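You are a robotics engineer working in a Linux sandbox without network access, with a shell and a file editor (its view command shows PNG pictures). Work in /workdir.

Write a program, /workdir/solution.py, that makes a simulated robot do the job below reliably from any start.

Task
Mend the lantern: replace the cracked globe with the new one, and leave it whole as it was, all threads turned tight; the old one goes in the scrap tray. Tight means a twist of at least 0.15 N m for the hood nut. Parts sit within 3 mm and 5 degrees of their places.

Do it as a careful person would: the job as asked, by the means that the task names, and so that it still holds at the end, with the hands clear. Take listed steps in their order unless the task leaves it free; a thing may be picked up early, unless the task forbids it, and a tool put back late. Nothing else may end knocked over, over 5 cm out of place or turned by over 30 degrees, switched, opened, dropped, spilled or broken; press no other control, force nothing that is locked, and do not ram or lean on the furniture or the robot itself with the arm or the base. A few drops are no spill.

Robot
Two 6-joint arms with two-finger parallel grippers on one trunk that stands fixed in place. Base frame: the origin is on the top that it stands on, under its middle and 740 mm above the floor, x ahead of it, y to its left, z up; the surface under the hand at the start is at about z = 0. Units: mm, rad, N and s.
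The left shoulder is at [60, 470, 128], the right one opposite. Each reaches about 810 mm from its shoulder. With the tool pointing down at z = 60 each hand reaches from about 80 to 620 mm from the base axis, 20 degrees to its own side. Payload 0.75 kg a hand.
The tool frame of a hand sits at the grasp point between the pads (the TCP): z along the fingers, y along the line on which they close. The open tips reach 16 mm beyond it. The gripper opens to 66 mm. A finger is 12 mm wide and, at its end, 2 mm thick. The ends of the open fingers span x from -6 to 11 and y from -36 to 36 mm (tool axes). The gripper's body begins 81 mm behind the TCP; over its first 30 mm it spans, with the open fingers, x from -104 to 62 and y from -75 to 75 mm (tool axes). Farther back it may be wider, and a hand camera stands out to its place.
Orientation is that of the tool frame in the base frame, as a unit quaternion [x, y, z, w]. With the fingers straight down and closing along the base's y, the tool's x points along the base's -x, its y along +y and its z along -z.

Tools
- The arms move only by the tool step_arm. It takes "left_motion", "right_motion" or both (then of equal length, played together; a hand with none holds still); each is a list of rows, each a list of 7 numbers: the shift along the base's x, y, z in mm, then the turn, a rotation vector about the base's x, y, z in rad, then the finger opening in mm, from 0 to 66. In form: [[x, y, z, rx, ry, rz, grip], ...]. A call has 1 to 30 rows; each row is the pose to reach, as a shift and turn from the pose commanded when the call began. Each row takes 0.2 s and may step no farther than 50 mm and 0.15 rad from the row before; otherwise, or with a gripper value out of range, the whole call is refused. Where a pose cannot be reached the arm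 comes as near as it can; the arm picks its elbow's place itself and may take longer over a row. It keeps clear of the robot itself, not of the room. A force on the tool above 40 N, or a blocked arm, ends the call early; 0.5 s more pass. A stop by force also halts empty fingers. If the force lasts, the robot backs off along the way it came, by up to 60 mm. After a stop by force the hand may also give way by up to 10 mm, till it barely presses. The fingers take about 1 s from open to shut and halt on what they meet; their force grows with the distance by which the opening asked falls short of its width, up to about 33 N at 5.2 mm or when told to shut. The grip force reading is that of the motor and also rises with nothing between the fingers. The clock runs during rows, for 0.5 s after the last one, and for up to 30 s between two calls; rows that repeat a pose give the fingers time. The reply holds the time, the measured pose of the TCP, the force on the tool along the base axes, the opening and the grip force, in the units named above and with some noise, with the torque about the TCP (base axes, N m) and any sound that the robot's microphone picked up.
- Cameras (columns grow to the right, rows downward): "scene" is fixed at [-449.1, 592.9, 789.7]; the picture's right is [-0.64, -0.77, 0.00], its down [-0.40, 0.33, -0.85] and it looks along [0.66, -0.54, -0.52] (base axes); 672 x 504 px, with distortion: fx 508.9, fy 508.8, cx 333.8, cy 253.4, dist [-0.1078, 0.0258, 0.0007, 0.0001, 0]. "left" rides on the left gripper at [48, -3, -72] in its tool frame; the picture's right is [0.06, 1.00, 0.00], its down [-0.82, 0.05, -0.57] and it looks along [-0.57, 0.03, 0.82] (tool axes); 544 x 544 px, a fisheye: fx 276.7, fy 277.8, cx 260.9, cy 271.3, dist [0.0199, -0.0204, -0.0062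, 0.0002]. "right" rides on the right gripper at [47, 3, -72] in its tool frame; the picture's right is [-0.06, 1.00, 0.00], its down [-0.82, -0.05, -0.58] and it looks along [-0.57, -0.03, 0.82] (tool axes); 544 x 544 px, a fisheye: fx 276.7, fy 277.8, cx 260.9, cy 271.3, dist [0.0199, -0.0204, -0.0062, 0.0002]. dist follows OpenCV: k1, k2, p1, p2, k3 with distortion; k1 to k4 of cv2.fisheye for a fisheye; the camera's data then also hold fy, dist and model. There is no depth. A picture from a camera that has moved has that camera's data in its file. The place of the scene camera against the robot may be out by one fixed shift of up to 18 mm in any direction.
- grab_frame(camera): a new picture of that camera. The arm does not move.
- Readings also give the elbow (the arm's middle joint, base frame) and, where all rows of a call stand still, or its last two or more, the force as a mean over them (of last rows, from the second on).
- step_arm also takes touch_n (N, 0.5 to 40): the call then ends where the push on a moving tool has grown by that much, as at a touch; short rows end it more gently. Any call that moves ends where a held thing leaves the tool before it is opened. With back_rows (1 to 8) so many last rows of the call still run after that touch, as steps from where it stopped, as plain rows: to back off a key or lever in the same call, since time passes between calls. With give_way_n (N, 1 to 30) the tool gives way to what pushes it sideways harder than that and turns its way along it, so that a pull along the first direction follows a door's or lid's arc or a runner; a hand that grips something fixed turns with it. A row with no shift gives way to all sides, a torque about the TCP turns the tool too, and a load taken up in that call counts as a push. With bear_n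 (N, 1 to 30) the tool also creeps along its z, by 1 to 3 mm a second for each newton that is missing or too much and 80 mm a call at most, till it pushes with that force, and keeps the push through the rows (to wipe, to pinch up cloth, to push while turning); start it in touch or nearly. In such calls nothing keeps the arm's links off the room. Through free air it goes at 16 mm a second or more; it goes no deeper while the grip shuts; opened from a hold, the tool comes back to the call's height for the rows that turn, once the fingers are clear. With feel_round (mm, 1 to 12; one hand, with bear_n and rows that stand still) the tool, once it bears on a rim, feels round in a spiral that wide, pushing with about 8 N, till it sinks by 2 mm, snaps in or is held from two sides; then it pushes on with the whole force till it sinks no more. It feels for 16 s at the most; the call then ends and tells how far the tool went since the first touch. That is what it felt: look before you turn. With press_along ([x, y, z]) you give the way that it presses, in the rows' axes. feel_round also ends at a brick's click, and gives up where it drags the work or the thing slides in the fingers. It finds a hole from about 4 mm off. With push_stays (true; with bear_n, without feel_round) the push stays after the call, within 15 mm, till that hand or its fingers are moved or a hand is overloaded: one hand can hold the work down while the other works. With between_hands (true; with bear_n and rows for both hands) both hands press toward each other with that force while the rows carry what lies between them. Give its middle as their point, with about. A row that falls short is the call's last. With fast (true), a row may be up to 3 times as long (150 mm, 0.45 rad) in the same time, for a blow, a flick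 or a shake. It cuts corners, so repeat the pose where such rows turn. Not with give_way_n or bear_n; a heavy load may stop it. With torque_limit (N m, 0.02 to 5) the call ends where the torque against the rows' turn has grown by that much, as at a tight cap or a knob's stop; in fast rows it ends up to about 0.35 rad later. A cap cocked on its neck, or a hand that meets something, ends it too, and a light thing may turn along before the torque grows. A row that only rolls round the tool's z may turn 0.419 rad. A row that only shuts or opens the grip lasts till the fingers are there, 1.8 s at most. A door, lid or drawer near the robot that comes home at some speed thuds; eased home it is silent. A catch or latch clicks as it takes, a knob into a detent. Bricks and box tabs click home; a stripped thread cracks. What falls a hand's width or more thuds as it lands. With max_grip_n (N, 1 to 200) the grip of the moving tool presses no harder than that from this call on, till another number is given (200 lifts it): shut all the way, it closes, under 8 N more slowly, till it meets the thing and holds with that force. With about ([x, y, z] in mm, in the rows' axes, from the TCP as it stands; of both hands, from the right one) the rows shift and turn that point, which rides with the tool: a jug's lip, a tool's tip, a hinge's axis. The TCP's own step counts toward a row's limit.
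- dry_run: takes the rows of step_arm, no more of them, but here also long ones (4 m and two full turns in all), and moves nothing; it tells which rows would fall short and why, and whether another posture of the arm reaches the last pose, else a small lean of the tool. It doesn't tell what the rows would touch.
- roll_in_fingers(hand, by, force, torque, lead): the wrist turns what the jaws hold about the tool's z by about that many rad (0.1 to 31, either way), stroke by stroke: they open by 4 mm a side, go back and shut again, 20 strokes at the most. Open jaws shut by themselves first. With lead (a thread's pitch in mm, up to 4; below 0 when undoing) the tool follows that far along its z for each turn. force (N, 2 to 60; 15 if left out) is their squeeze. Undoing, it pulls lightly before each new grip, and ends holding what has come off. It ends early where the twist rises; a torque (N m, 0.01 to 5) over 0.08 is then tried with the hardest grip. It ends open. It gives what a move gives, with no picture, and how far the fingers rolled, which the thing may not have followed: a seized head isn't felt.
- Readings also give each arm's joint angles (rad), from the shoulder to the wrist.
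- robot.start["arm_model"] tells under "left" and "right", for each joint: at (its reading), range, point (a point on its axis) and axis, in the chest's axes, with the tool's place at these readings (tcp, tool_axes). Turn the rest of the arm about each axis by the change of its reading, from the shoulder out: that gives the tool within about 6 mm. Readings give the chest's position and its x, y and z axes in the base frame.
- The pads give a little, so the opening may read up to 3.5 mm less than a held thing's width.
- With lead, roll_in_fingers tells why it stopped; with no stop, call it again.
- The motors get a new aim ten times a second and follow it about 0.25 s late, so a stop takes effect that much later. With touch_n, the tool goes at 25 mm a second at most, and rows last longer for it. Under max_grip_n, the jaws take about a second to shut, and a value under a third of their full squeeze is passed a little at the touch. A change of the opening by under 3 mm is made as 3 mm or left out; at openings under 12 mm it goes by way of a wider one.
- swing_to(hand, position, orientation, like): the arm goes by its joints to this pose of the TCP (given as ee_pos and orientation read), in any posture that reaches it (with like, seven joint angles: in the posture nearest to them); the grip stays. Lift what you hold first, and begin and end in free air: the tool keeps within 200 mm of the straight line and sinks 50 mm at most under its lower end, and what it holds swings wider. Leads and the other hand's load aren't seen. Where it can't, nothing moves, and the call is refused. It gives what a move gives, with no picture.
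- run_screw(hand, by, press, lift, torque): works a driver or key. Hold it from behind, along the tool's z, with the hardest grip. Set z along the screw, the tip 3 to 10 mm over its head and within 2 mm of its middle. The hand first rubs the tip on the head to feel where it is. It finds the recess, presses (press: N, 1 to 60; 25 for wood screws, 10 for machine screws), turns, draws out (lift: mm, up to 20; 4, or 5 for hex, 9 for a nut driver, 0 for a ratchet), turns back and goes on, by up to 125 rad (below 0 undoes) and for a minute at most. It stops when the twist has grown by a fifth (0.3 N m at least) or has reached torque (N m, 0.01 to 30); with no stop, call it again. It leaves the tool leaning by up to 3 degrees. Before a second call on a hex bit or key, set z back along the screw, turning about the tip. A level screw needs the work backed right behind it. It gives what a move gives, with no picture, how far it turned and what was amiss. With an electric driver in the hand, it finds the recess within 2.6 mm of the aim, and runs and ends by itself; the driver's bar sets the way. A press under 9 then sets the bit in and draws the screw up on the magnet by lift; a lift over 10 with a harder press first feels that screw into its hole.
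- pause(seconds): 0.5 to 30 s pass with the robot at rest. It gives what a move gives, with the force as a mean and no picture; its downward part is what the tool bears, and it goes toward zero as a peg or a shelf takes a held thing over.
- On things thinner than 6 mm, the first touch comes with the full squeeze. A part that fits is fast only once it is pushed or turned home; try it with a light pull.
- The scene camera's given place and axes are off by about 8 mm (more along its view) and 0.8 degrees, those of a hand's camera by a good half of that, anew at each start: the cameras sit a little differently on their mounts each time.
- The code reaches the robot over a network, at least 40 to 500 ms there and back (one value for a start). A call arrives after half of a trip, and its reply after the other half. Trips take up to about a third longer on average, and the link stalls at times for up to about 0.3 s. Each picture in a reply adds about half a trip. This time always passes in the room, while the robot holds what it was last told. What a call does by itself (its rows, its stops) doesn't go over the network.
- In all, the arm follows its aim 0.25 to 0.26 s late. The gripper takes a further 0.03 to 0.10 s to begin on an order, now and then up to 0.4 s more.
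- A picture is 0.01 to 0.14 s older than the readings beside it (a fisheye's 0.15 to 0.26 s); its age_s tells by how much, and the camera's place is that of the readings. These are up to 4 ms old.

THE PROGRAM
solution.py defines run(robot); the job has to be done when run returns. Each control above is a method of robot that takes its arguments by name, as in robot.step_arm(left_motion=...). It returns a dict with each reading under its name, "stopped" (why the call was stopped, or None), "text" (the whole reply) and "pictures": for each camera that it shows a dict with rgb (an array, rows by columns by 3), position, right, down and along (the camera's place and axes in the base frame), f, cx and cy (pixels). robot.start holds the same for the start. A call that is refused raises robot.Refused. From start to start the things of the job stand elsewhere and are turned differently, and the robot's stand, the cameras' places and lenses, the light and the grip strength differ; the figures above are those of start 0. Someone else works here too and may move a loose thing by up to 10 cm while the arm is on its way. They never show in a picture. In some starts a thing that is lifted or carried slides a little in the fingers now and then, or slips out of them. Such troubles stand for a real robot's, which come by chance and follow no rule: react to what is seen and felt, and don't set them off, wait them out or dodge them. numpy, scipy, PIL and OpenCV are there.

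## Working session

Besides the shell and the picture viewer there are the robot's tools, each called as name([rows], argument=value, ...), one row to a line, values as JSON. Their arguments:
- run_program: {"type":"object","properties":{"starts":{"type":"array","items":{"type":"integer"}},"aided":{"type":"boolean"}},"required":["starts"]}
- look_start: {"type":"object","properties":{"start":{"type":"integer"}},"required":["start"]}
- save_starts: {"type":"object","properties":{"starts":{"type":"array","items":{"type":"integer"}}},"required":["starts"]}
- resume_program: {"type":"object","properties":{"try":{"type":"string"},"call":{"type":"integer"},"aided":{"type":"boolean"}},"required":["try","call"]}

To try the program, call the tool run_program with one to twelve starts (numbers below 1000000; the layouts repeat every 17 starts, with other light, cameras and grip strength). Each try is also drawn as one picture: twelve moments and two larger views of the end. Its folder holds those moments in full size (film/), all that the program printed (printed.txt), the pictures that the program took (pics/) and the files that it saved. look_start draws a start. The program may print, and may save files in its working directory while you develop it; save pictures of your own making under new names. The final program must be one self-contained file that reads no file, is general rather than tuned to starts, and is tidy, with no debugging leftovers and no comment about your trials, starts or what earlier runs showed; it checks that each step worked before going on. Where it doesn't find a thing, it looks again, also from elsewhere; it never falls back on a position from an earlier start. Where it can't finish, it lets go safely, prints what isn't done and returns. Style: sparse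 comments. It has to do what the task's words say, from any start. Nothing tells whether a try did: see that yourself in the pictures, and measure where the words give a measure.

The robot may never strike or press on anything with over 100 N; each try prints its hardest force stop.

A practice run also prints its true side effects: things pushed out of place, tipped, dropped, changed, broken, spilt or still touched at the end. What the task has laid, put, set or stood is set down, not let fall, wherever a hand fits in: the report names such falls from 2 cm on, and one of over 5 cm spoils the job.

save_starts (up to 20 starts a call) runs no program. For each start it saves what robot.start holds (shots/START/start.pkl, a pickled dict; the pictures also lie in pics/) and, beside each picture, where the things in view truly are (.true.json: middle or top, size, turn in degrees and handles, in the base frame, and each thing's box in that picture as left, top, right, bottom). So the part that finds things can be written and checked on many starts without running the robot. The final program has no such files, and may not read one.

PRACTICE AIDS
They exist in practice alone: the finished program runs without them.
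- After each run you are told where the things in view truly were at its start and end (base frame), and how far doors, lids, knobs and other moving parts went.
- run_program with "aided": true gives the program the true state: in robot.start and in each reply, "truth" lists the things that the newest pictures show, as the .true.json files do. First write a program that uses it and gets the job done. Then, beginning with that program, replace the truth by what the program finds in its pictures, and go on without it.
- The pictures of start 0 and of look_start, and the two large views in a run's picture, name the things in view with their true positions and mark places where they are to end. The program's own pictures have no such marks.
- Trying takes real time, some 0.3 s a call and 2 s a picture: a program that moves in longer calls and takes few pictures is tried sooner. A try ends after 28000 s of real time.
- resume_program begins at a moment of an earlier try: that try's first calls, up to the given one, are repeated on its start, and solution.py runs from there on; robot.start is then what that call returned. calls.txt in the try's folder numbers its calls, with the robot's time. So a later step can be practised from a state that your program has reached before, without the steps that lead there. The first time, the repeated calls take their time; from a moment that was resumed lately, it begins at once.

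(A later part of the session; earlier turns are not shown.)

View /workdir/view/a.png

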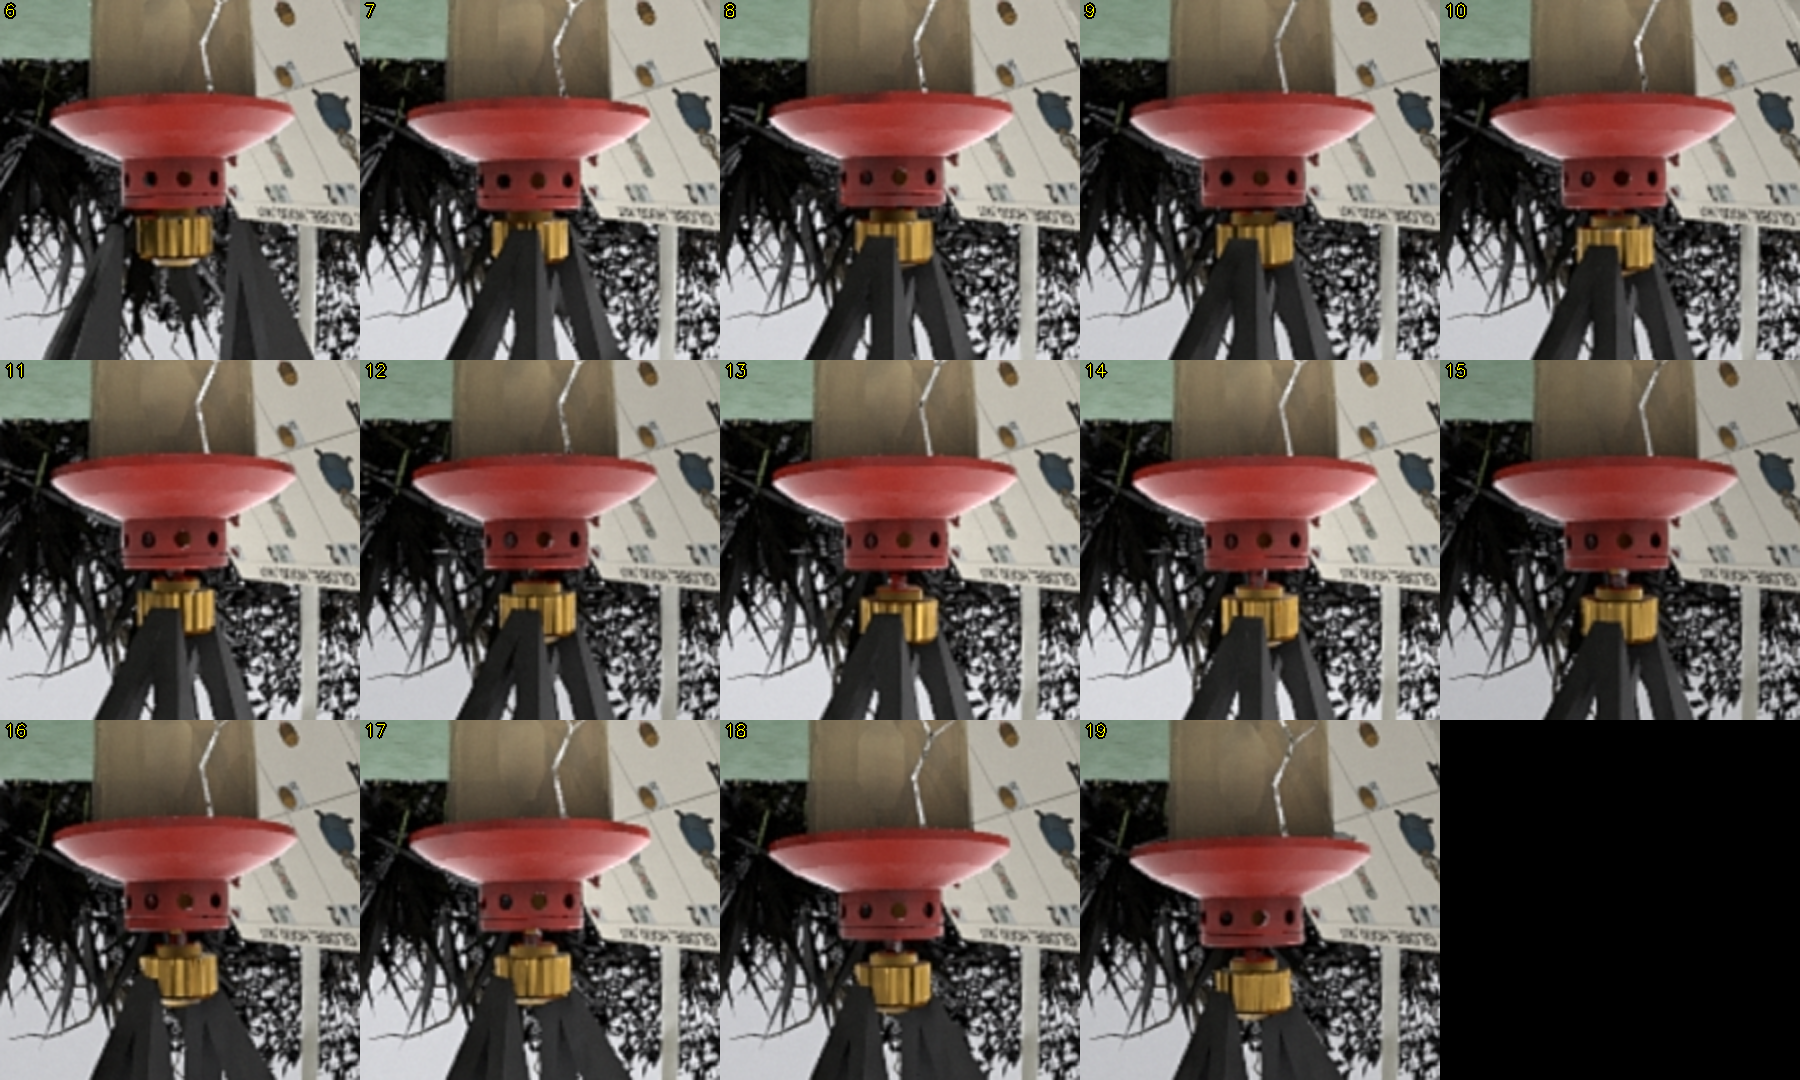

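```bash
cd /workdir; ls; ls dev runs shots; cat dev/mk.sh; cat dev/lib0.py; cat dev/cam0.py
```

```text
dev
pics
runs
shots
solution.py
start0
view
dev:
cam0.py
chk1.py
crop.py
e1.py
e2.py
e3.py
e4.py
e5.py
e6.py
fingfit.py
fit1.pkl
lib0.py
m.py
mk.sh
modelfit.py
mont.py
mv.py
q.py
t.sh
u.py
v0.py
v1.py

runs:
002_start6
003_start15
003_start5
004_start15
004_start5
005_start5
006_start5
007_start5
008_start5
009_start5
010_start5

shots:
0
1
10
11
12
13
14
15
16
2
3
4
5
6
7
8
9
#!/bin/bash
cd /workdir; cat dev/lib0.py dev/cam0.py dev/v0.py dev/v1.py dev/$1.py > solution.py
import numpy as np, pickle, time, cv2
from scipy.spatial.transform import Rotation as Rot
np.set_printoptions(precision=2, suppress=True, linewidth=200)
SH={'left':np.array([60,470.,128]),'right':np.array([60,-470.,128])}
def toolR(az, tilt, roll=0.0):
    """tool z leans by tilt from straight down toward azimuth az"""
    R0=np.diag([-1.,1,-1])
    return Rot.from_euler('z',az).as_matrix()@Rot.from_euler('y',-tilt).as_matrix()@R0@Rot.from_euler('z',roll).as_matrix()
class Bot:
    def __init__(s,robot):
        s.tr=open('trace.txt','w'); s.r=robot; s.last=robot.start; s.log=[]; s.n=0
        s.cmd={h:[np.array(s.last[h+'_ee_pos'],float),Rot.from_quat(s.last[h+'_orientation']).as_matrix()] for h in('left','right')}
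        s.grip={h:66. for h in('left','right')}
        s.keep('start',robot.start)
    def keep(s,tag,rep):
        d={k:v for k,v in rep.items() if k!='pictures'}
        d['pictures']={c:dict(p) for c,p in (rep.get('pictures') or {}).items()}
        d['tag']=tag; d['cmd']={h:[a.copy() for a in v] for h,v in s.cmd.items()}
        s.log.append(d)
        if 'left_ee_pos' in rep: s.last=rep
    def save(s):
        import os; os.makedirs('im',exist_ok=True); n=0
        for d in s.log:
            for c,p in d['pictures'].items():
                cv2.imwrite(f'im/{n:03d}.png',p['rgb'][:,:,::-1]); p['rgb']=f'im/{n:03d}.png'; n+=1
        pickle.dump(s.log,open('log.pkl','wb'))
    def pos(s,h): return np.array(s.last[h+'_ee_pos'],float)
    def rot(s,h): return Rot.from_quat(s.last[h+'_orientation']).as_matrix()
    def show(s,tag,h):
        r=s.last
        print(f"{tag} t={r['time']} pos {s.pos(h)} err {s.pos(h)-s.cmd[h][0]} rerr {np.degrees(Rot.from_matrix(s.rot(h)@s.cmd[h][1].T).as_rotvec())} F {r[h+'_ft_force']} T {r[h+'_wrist_torque']} gap {r[h+'_finger_gap']} gf {r[h+'_grasp_force']} q {r[h+'_joint angles']} stop {r['stopped']}", r.get('sound',''),file=s.tr,flush=True)
    def move(s,h,p=None,R=None,grip=None,step=30,rstep=0.12,hold=0,tag='move',**kw):
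        p0,R0=s.cmd[h]
        p=p0 if p is None else np.array(p,float); R=R0 if R is None else R
        if grip is not None: s.grip[h]=float(grip)
        rv=Rot.from_matrix(R@R0.T).as_rotvec(); d=p-p0
        n=max(1,int(np.ceil(max(np.linalg.norm(d)/step,np.linalg.norm(rv)/rstep))))
        fr=[(i+1)/n for i in range(n)]+[1.]*hold; done=0.
        while fr:
            part,fr=fr[:30],fr[30:]
            rows=[[*(d*(f-done)).tolist(),*(rv*(f-done)).tolist(),s.grip[h]] for f in part]
            rep=s.r.step_arm(**{h+'_motion':rows},**kw); done=part[-1]
            s.cmd[h]=[p0+d*done,Rot.from_rotvec(rv*done).as_matrix()@R0]
            s.keep(tag,rep)
            if rep['stopped']: break
        s.show(tag,h)
        return rep
    def look(s,c,tag='look'):
        rep=s.r.grab_frame(camera=c); s.keep(tag,rep); return rep
def thing(rep,name):
    t=rep['truth']
    t=t['things'] if isinstance(t,dict) else t
    for o in t:
        if o['name']==name: return o
class Cam:
    def __init__(s,p):
        s.rgb=p['rgb']; s.c=np.array(p['position'],float)
        M=np.column_stack([p['right'],p['down'],p['along']]); u,_,vt=np.linalg.svd(M); s.R=u@vt
        s.f=np.array([p['f'],p.get('fy',p['f'])]); s.pp=np.array([p['cx'],p['cy']]); s.k=np.array(p.get('dist',np.zeros(5)),float); s.fish=p.get('model')=='fisheye'
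    def pix(s,X):
        X=np.asarray(X,float); k=s.k
        if s.fish:
            r=np.hypot(X[...,0],X[...,1])+1e-12; t=np.arctan2(r,X[...,2]); t2=t*t
            return X[...,:2]*(t*(1+t2*(k[0]+t2*(k[1]+t2*(k[2]+t2*k[3]))))/r)[...,None]*s.f+s.pp
        x,y=X[...,0]/X[...,2],X[...,1]/X[...,2]; r2=x*x+y*y; g=1+r2*(k[0]+r2*(k[1]+r2*k[4]))
        return np.stack([x*g+2*k[2]*x*y+k[3]*(r2+2*x*x),y*g+k[2]*(r2+2*y*y)+2*k[3]*x*y],-1)*s.f+s.pp
    def ray(s,uv):
        d=(np.asarray(uv,float)-s.pp)/s.f; k=s.k
        if s.fish:
            td=np.linalg.norm(d,axis=-1)+1e-12; t=td.copy()
            for _ in range(12):
                t2=t*t; t=np.minimum(td/(1+t2*(k[0]+t2*(k[1]+t2*(k[2]+t2*k[3])))),1.45)
            return np.concatenate([d*(np.sin(t)/td)[...,None],np.cos(t)[...,None]],-1)
        X=np.concatenate([d,np.ones(d.shape[:-1]+(1,))],-1)
        for _ in range(12): X[...,:2]+=d-(s.pix(X)-s.pp)/s.f
        return X/np.linalg.norm(X,axis=-1,keepdims=True)
    def proj(s,P): return s.pix((np.asarray(P,float)-s.c)@s.R)
```

```bash
cd /workdir; cat dev/v0.py; cat dev/v1.py; cat dev/e6.py
```

```text
from scipy.ndimage import gaussian_filter1d, uniform_filter1d
ANG=np.linspace(0,2*np.pi,96,endpoint=False)
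def unit(v): return v/np.linalg.norm(v,axis=-1,keepdims=True)
def rotv(v): return Rot.from_rotvec(v).as_matrix()
def ramp(x,a,b): return np.clip((x-a)/(b-a),0,1)
def redness(c):
    r,g,b=np.moveaxis(c,-1,0)
    return ramp((r-np.maximum(g,b))/(r+15),.2,.4)*ramp((g-b)/(r-b+15+abs(r-b)*0).clip(15),.42,.25)
def brassness(c):
    r,g,b=np.moveaxis(c,-1,0); h=(g-b)/(r-b).clip(15)
    return ramp((r-b)/(r+15),.3,.45)*ramp(h,.35,.5)*ramp(h,1.1,.95)
def blueness(c):
    r,g,b=np.moveaxis(c,-1,0)
    return ramp((b-r)/(b+15),.15,.3)*ramp((b-g)/(b+15),.04,.13)
def darkness(c): return ramp(c.max(-1),125,90)*ramp(np.ptp(c,axis=-1),30,18)
def profiles(img,uv,nrm,offs,half=1):
    tan=nrm[:,::-1]*[1,-1]; acc=0
    for t in range(-half,half+1):
        P=(uv[:,None]+nrm[:,None]*offs[None,:,None]+t*tan[:,None]).astype(np.float32)
        acc=acc+cv2.remap(img,P[...,0],P[...,1],cv2.INTER_LINEAR)
    return acc/(2*half+1)
def find_edges(img,uv,nrm,reach,kind):
    offs=np.arange(-reach-5,reach+5.01,.5); pr=profiles(img,uv,nrm,offs); n=np.arange(len(uv))
    m=uniform_filter1d(kind(pr),5,axis=1); step=m[:,5:-15]-m[:,15:-5]
    g=gaussian_filter1d(pr,1.6,axis=1,order=1); mag=np.linalg.norm(g,axis=2)
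    sc=step*np.sqrt(mag[:,10:-10]); i=sc.argmax(1); ok=step[n,i]>.45; i=i+10
    d=pr[n,i+5]-pr[n,i-5]; g=(g*unit(d+1e-6)[:,None]).sum(2)
    i=i+g[n[:,None],i[:,None]+np.arange(-3,4)].argmax(1)-3
    a,b,c=g[n,i-1],g[n,i],g[n,i+1]; ok&=(b>=a)&(b>=c)&(b>2)
    return uv+nrm*(offs[i]+.25*(a-c)/np.minimum(a-2*b+c,-1e-6))[:,None],ok,pr[n,i+7]
def hull(prof,eye):
    prof=np.asarray(prof,float)
    P=np.stack([np.outer(prof[:,0],np.cos(ANG)),np.outer(prof[:,0],np.sin(ANG)),np.outer(prof[:,1],ANG*0+1)],-1).reshape(-1,3)
    w=unit(P.mean(0)-eye); a=unit(np.cross(w,[.3,.5,.81] if abs(w@[.3,.5,.81])<.9 else [1,0,0])); B=np.column_stack([a,np.cross(w,a),w])
    Q=(P-eye)@B; q=Q[:,:2]/Q[:,2:]
    i=cv2.convexHull((q*1000).astype(np.float32),returnPoints=False).ravel()
    return P[i],q[i],B
def silhouette(prof,eye,gap=.012):
    P,q,B=hull(prof,eye); P=np.vstack([P,P[:1]]); q=np.vstack([q,q[:1]])
    s=np.r_[0,np.cumsum(np.linalg.norm(np.diff(q,axis=0),axis=1))]
    t=np.linspace(0,s[-1],int(np.clip(s[-1]/gap,24,160)),endpoint=False)
    f=lambda t:np.column_stack([np.interp(t%s[-1],s,P[:,k]) for k in range(3)])
    X=f(t); N=unit(np.cross(f(t+.002)-f(t-.002),X-eye))
    return X,N*np.sign(((X-P.mean(0))*N).sum(1))[:,None]
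def covered(prof,eye,X,margin):
    _,q,B=hull(prof,eye); Q=(X-eye)@B; x=Q[:,:2]/Q[:,2:]
    e=np.roll(q,-1,0)-q; n=unit(e[:,::-1]*[1,-1]); n*=np.sign(((q-q.mean(0))*n).sum(1))[:,None]
    return ((x@n.T-(q*n).sum(1)).max(1)<margin)
def find_ridges(img,uv,nrm,reach,width=1.0):
    offs=np.arange(-reach-5,reach+5.01,.5); pr=profiles(img,uv,nrm,offs).min(2); n=np.arange(len(uv))
    g=gaussian_filter1d(pr,2*width,axis=1); sc=g[:,10:-10]-np.maximum(g[:,3:-17],g[:,17:-3]); i=sc.argmax(1); ok=sc[n,i]>8; i=i+10
    h=-gaussian_filter1d(pr,3*width,axis=1,order=2)
    i=i+h[n[:,None],i[:,None]+np.arange(-2,3)].argmax(1)-2
    a,b,c=h[n,i-1],h[n,i],h[n,i+1]; ok&=(b>=a)&(b>=c)
    return uv+nrm*(offs[i]+.25*(a-c)/np.minimum(a-2*b+c,-1e-6))[:,None],ok,None
FM=[4.87,13.96,.06,-26.55,6.05,2.5,11.1,14.81]; FX=4.06
def finger_outline(gap):
    w,zt,y0,cx,cy,t,dx,dy=FM; P=[];T=[]
    for s in(-1,1):
        g=gap/2+y0
        A=np.array([w,s*g,zt]);B=np.array([-w,s*g,zt]);C=np.array([cx,s*(g+cy),zt-60]);A2=np.array([w,s*(g+t),zt]);D=np.array([dx,s*(g+dy),zt-30])
        for p,q,f in((D,A2,np.linspace(0,.9,14)),(A,B,np.linspace(.2,.8,6)),(B,C,np.linspace(.06,1,20))):
            P.append(p+(q-p)*f[:,None]);T.append(np.tile((q-p)/np.linalg.norm(q-p)*-s,(len(f),1)))
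    return np.vstack(P)+[FX,0,0],np.vstack(T)
def mount(h,items):
    cs=[];Rs=[];L=[]
    for p,rd in items:
        cam=Cam(p); Rt=Rot.from_quat(rd[h+'_orientation']).as_matrix(); t=np.array(rd[h+'_ee_pos'])
        cs.append(Rt.T@(cam.c-t));Rs.append(Rt.T@cam.R);L.append((cam,p['rgb'].astype(np.float32),rd[h+'_finger_gap']))
    c0=np.mean(cs,0); R0=Rot.from_matrix(Rs).mean().as_matrix()
    def nrm(R,c,P,T):
        uv=cam.pix((P-c)@R); return uv,unit(cam.pix((P+.1*T-c)@R)-uv)[:,::-1]*[1,-1]
    cam,img,gap=L[0]; gr=cv2.GaussianBlur(np.minimum(img.max(2),130),(0,0),2); P,T=finger_outline(gap); k=P[:,2]>-2; best=(-1e9,)
    for dz in(-10,-5,0,5,10):
      for dx in np.arange(-10,10.1,1.5):
        for dy in np.arange(-9,9.1,1.5):
            uv,n=nrm(R0,c0+[dx,dy,dz],P[k],T[k]); pr=profiles(gr,uv,n,np.array([-3,3.]),0)
            best=max(best,((pr[:,1]-pr[:,0]).mean(),dx,dy,dz))
    x=np.r_[best[1:],0,0,0.]; pose=lambda x:(R0@rotv(x[3:]/57.3),c0+x[:3])
    for reach in(10,6,4,2,2):
        Ps=[];E=[];N=[]
        for cam,img,gap in L:
            P,T=finger_outline(gap); uv,n=nrm(*pose(x),P,T); e,ok,_=find_edges(img,uv,n,reach,darkness); Ps.append(P[ok]);E.append(e[ok]);N.append(n[ok])
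        P,E,N=map(np.vstack,(Ps,E,N)); f=lambda x:((cam.pix((P-pose(x)[1])@pose(x)[0])-E)*N).sum(1); s=max(.15,reach/10)
        for it in range(4):
            r=f(x); J=np.column_stack([(f(x+.01*e)-r)/.01 for e in np.eye(6)]); w=1/(1+(r/(2*s))**2)/s**2/len(L)**.5; Pm=np.diag(1/np.array([5,5,5,.3,.3,.3])**2)
            x=x-np.linalg.solve(J.T@(J*w[:,None])+Pm,J.T@(w*r)+Pm@x)
    return pose(x),x,np.median(abs(f(x)))
M1={'can':([(46,4),(52,8),(53.4,14.5),(53.7,46),(53,60),(42.75,79),(24,90)],blueness),
 'hood':([(42.15,190.1),(42.1,191.5),(30,199),(17.5,204.8)],redness),
 'chim':([(17.8,205),(17.3,221),(16.4,222.2)],redness),
 'nut':([(11.2,224.8),(12.4,237),(11.3,239.3),(4,241.2)],brassness),
 'rim':([(33,132.3)],'ridge')}
def samples(M,cam,R,c):
    out=[]
    for k,(prof,kind) in M.items():
        X,N=silhouette(prof,c); keep=np.ones(len(X),bool)
        for j,(p2,k2) in list(M.items())+[('cup',([(14,110),(35,120),(35,132),(29,194)],None))]:
            if j==k or j=='rim' or (k=='rim' and j=='cup'): continue
            z2=np.mean(p2,0)[1]; z1=np.mean(prof,0)[1]
            if k2 is kind or (c[2]-min(np.array(p2)[:,1]))*(z2-z1)>0 or (c[2]-max(np.array(p2)[:,1]))*(z2-z1)>0: keep&=~covered(p2,c,X,.008)
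        if k=='rim': keep&=(X[:,:2]@c[:2]>0)|~covered([(29,124),(29,194)],c,X,.01)
        if k=='can': keep&=X[:,2]>11
        X,N=X[keep],N[keep]
        if len(X)==0: continue
        uv=cam.pix((X-c)@R); n=unit(cam.pix((X+.1*N-c)@R)-uv)
        ok=(np.linalg.norm(uv-cam.pp,axis=1)<285)&(uv.min(1)>6)&(uv.max(1)<538)
        if ok.any(): out.append((k,X[ok],N[ok],uv[ok],n[ok]))
    return out
def measure(M,cam,img,R,c,reach):
    out=[]
    for k,X,N,uv,n in samples(M,cam,R,c):
        if k=='rim' and reach>5: continue
        e,ok,oc=find_edges(img,uv,n,reach,M[k][1]) if M[k][1]!='ridge' else find_ridges(img,uv,n,min(reach,6))
        if not ok.any(): continue
        d=cam.ray(e[ok]); N=N[ok]@R; N=unit(N-d*(d*N).sum(1)[:,None]); out.append((k,N,np.linalg.norm(X[ok]-c,axis=1),e[ok]))
    return out
def resid(M,obs,R,c):
    r=[]
    for k,N,dist,e in obs:
        p=np.asarray(M[k][0],float); n=N@R.T
        r.append(((np.hypot(n[:,0],n[:,1])[:,None]*p[:,0]+n[:,2:]*p[:,1]).max(1)-n@c)/dist*277)
    return np.concatenate(r)
def fitpose(M,cam,img,R0,c0,reaches=(25,15,8,4,3,2),x=None):
    x=np.zeros(6) if x is None else x
    pose=lambda x:(rotv(x[3:]/57.3)@R0,c0+x[:3])
    for reach in reaches:
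        obs=measure(M,cam,img,*pose(x),reach); s=max(.3,reach/6)
        for it in range(5):
            r=resid(M,obs,*pose(x)); J=np.column_stack([(resid(M,obs,*pose(x+.01*e))-r)/.01 for e in np.eye(6)])
            w=1/(1+(r/(2*s*(3 if it==0 else 1)))**2)/s**2; Pm=np.diag(1/np.array([10,10,10,2,2,2.])**2)
            x=x-np.linalg.solve(J.T@(J*w[:,None])+Pm,J.T@(w*r)+Pm@x)
    return x,pose(x),obs

class Bot2(Bot):
    def __init__(s,robot,L):
        super().__init__(robot); s.L=np.array(L,float)*[1,1,0]; s.mnt={}; s.dR={h:np.eye(3) for h in SH}; s.dp={h:np.zeros(3) for h in SH}
        for h in SH: s.mnt[h]=mount(h,[(robot.start['pictures'][h],robot.start)])[0]
    def say(s,*a): print(*a,file=s.tr,flush=True)
    def true(s,h): return s.pos(h)+s.dp[h], s.dR[h]@s.rot(h)
    def sight(s,h,parts=('can','hood','chim','nut','rim'),reaches=(25,15,8,4,3,2)):
        p=s.look(h)['pictures'][h]; cam=Cam(p); t,Rt=s.true(h); Rm,cm=s.mnt[h]
        M={k:M1[k] for k in parts}
        x,(R,c),obs=fitpose(M,cam,p['rgb'].astype(np.float32),Rt@Rm,t+Rt@cm-s.L,reaches)
        Rt=R@Rm.T; t=c-Rt@cm+s.L; s.dR[h]=Rt@s.rot(h).T; s.dp[h]=t-s.pos(h)
        s.say('sight',h,t-s.L,'dp',s.dp[h],np.degrees(Rot.from_matrix(s.dR[h]).as_rotvec()),np.median(abs(resid(M,obs,R,c))))
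    def go(s,h,p,R,n=0,tol=.5,**kw):
        p=np.array(p,float)-s.dp[h]; R=s.dR[h].T@R
        s.move(h,p,R,hold=1,**kw)
        for i in range(n):
            e=p-s.pos(h); r=Rot.from_matrix(R@s.rot(h).T).as_rotvec()
            if np.linalg.norm(e)<tol and np.linalg.norm(r)<.006: break
            s.move(h,s.cmd[h][0]+.8*e,rotv(.8*r)@s.cmd[h][1],hold=0,tag='settle')
    def call(s,name,h,**kw):
        r=getattr(s.r,name)(**kw); s.keep(name,r); s.show(name,h)
        s.say('   ',{k:v for k,v in r.items() if not k.startswith(('left_','right_','chest','text','truth','pict','time'))})
        return r
    def truth(s,rep):
        for o in rep.get('truth',[]):
            if 'centre' in o and o['name'] not in('leaflet','scrap tray'): s.say('     T',o['name'],o['centre'],o['yaw'],o['tilt'])
class Kin:
    def __init__(s,start,h):
        m=start['arm_model'][h]; k=[0,1,3,4,5,6]
        s.q0=np.array(m['at'])[k]; s.lim=np.array(m['range'])[k]; s.pt=np.array(m['point'])[k]+[0,0,128]; s.ax=unit(np.array(m['axis'])[k])
        s.p0=np.array(m['tcp'])+[0,0,128]; u,_,vt=np.linalg.svd(np.array(m['tool_axes']).T); s.R0=u@vt
    def fk(s,q):
        R=np.eye(3);t=np.zeros(3);A=[];P=[]
        for i in range(6):
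            A.append(R@s.ax[i]);P.append(R@s.pt[i]+t); Q=rotv(s.ax[i]*(q[i]-s.q0[i])); t=R@(s.pt[i]-Q@s.pt[i])+t; R=R@Q
        p=R@s.p0+t; A=np.array(A)
        return p,R@s.R0,np.vstack([np.cross(A,p-np.array(P)).T,A.T])
    def ik(s,p,R,q):
        q=np.array(q,float); W=np.array([1,1,1,200,200,200.])
        for _ in range(30):
            a,B,J=s.fk(q); e=np.r_[p-a,Rot.from_matrix(R@B.T).as_rotvec()]*W; J=J*W[:,None]
            d=np.linalg.solve(J.T@J+4*np.eye(6),J.T@e); q+=d*min(1,.3/(abs(d).max()+1e-9))
            if abs(d).max()<1e-6: break
        return q
def joints(rep,h): return np.array(rep[h+'_joint angles'])[[0,1,3,4,5,6]]
class Bot3(Bot2):
    def __init__(s,robot,L):
        super().__init__(robot,L); s.K={h:Kin(robot.start,h) for h in SH}
    def play(s,h,poses,tag='play',**kw):
        while poses:
            part,poses=poses[:30],poses[30:]; p0,R0=s.cmd[h]
            rows=[[*(p-p0).tolist(),*Rot.from_matrix(R@R0.T).as_rotvec().tolist(),s.grip[h]] for p,R in part]
            r=s.r.step_arm(**{h+'_motion':rows},**kw); s.cmd[h]=list(part[-1]); s.keep(tag,r)
            if r['stopped']: break
        s.show(tag,h); return r
    def dither(s,h,p,R,amp=1.):
        K=s.K[h]; q=K.ik(p,R,joints(s.last,h)); A=np.array([.6,1,-1,.7,.7,0])*amp
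        s.play(h,[(p,R)]+[K.fk(q+A*a*(-1)**i)[:2] for i,a in enumerate(np.linspace(.014,.003,10))]+[(p,R)],'dither')
    def place(s,h,p,R,n=5,tol=.7,**kw):
        p=np.array(p,float)-s.dp[h]; R=s.dR[h].T@R
        s.move(h,p,R,**kw); cp,cR=p,R
        for i in range(n):
            s.dither(h,cp,cR)
            e=p-s.pos(h); r=Rot.from_matrix(R@s.rot(h).T).as_rotvec(); s.say('   e',e,np.degrees(r))
            if np.linalg.norm(e*[1,1,.5])<tol and np.linalg.norm(r)<.012: break
            g=1 if i==0 else .6
            cp=cp+g*e; cR=rotv(g*r)@cR
    def roll(s,h,by,dz=0,step=.4,**kw):
        n=int(np.ceil(abs(by)/(step if dz==0 else .145))); p0,R0=s.cmd[h]; done=0
        fr=[(i+1)/n for i in range(n)]
        while fr:
            part,fr=fr[:30],fr[30:]
            rows=[[0,0,dz*(f-done),*(R0[:,2]*by*(f-done)).tolist(),s.grip[h]] for f in part]; done=part[-1]
            r=s.r.step_arm(**{h+'_motion':rows},**kw); s.cmd[h]=[p0+[0,0,dz*done],R0@rotv([0,0,by*done])]; s.keep('roll',r); s.show('roll',h)
            if r['stopped']: break
        return r
def run(robot):
    b=Bot3(robot,thing(robot.start,'hood nut')['centre']); L=b.L; Z=np.array([0,0,1.])
    try:
        h,o='right','left'
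        az=np.arctan2(*(L-SH[o])[1::-1]); u=np.array([np.cos(az),np.sin(az),0])
        b.go(o,L-u*110+Z*220,toolR(az,np.radians(55)))
        az=np.arctan2(*(L-SH[h])[1::-1]); R=toolR(az,0)
        b.go(h,L+Z*310,R); b.sight(h)
        b.go(h,L+Z*280,R); b.roll(h,2.8); R=toolR(az,0,2.8); b.sight(h)
        b.place(h,L+Z*241,R,grip=44); b.sight(h,reaches=(6,3,2)); b.look(o)
        for i in range(9):
            b.move(h,grip=0,max_grip_n=20,hold=2)
            b.roll(h,-5.6); b.truth(b.look(o))
            if i==8: break
            b.move(h,b.cmd[h][0]+Z*.9,grip=36,hold=1); b.roll(h,5.6)
        b.roll(h,2.8)
        for i in range(4):
            b.move(h,b.cmd[h][0]+Z*3,hold=1); b.truth(b.look(o))
    finally:
        b.save()
```

```bash
cd /workdir; cat dev/u.py dev/mv.py dev/t.sh dev/mont.py dev/crop.py; cat shots/5/*.true.json | head -80; ls shots/5 shots/5/* pics | head -40
```

```text
import sys,glob,json; sys.path.insert(0,'/workdir/dev')
exec(open('/workdir/dev/lib0.py').read()); exec(open('/workdir/dev/cam0.py').read())
from mont import *
def loadlog(r):
    L=pickle.load(open(rundir(r)+'/log.pkl','rb'))
    for d in L:
        for p in d['pictures'].values():
            if isinstance(p['rgb'],str): p['rgb']=cv2.imread(rundir(r)+'/'+p['rgb'])[:,:,::-1].copy()
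    return L
def shot(s): return pickle.load(open(f'/workdir/shots/{s}/start.pkl','rb'))
def views(r):
    out=[];last=None
    for d in loadlog(r):
        if 'left_ee_pos' in d: last=d
        for c,p in d['pictures'].items(): out.append((c,p,last,d))
    return out
exec(open('/workdir/dev/u.py').read())
V=views(sys.argv[1]); cols=int(sys.argv[2]); x,y,w=map(int,sys.argv[3].split(',')); sz=int(sys.argv[4]); idx=eval(sys.argv[5]); idx=[i for i in idx if i<len(V)]
mont([V[i][1]['rgb'][y:y+w,x:x+w,::-1] for i in idx],cols,'/workdir/view/a.png',size=(sz,sz),labels=idx)
#!/bin/bash
sed 's/  */ /g; s/ stop None//; s/ q \[\([^,]*\), \([^,]*\), 0.0,/ q[\1 \2/; s/rerr \[[^]]*\] //; s/,//g' $(ls -d /workdir/runs/$1*)/trace.txt | grep -v "T new globe\|T cracked"
import sys,cv2,numpy as np
def mont(ims,cols,out,size=None,labels=None):
    if size: ims=[cv2.resize(i,size,interpolation=cv2.INTER_AREA if size[0]<i.shape[1] else cv2.INTER_CUBIC) for i in ims]
    ims=[i.copy() for i in ims]
    if labels:
        for i,l in zip(ims,labels):
            cv2.putText(i,str(l),(4,16),0,0.55,(0,0,0),3);cv2.putText(i,str(l),(4,16),0,0.55,(0,255,255),1)
    while len(ims)%cols: ims.append(np.zeros_like(ims[0]))
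    cv2.imwrite(out,np.vstack([np.hstack(ims[i:i+cols]) for i in range(0,len(ims),cols)]))

import glob
def rundir(r):
    a=str(r).split('.')
    return sorted(glob.glob(f'/workdir/runs/{int(a[0]):03d}_'+(f'start{a[1]}' if len(a)>1 else '*')))[0]
"""crop.py scale cols file:x0,y0,w,h ..."""
import sys,glob; sys.path.insert(0,'/workdir/dev')
from mont import *
k=float(sys.argv[1]); cols=int(sys.argv[2]); ims=[];ls=[]
for a in sys.argv[3:]:
    f,b=a.split(':'); x,y,w,h=map(int,b.split(','))
    r,n=f.split('/'); f=glob.glob(f'{rundir(r)}/pics/{n}*.png')[0]
    ims.append(cv2.resize(cv2.imread(f)[y:y+h,x:x+w],None,fx=k,fy=k,interpolation=cv2.INTER_CUBIC)); ls.append(a)
mont(ims,cols,'/workdir/view/a.png',labels=ls)
shots/5/start.pkl

pics:

shots/5:
pics
start.pkl

shots/5/pics:
000_left.json
000_left.png
000_left.true.json
000_right.json
000_right.png
000_right.true.json
000_scene.json
000_scene.png
000_scene.true.jsoncat: 'shots/5/*.true.json': No such file or directory
```

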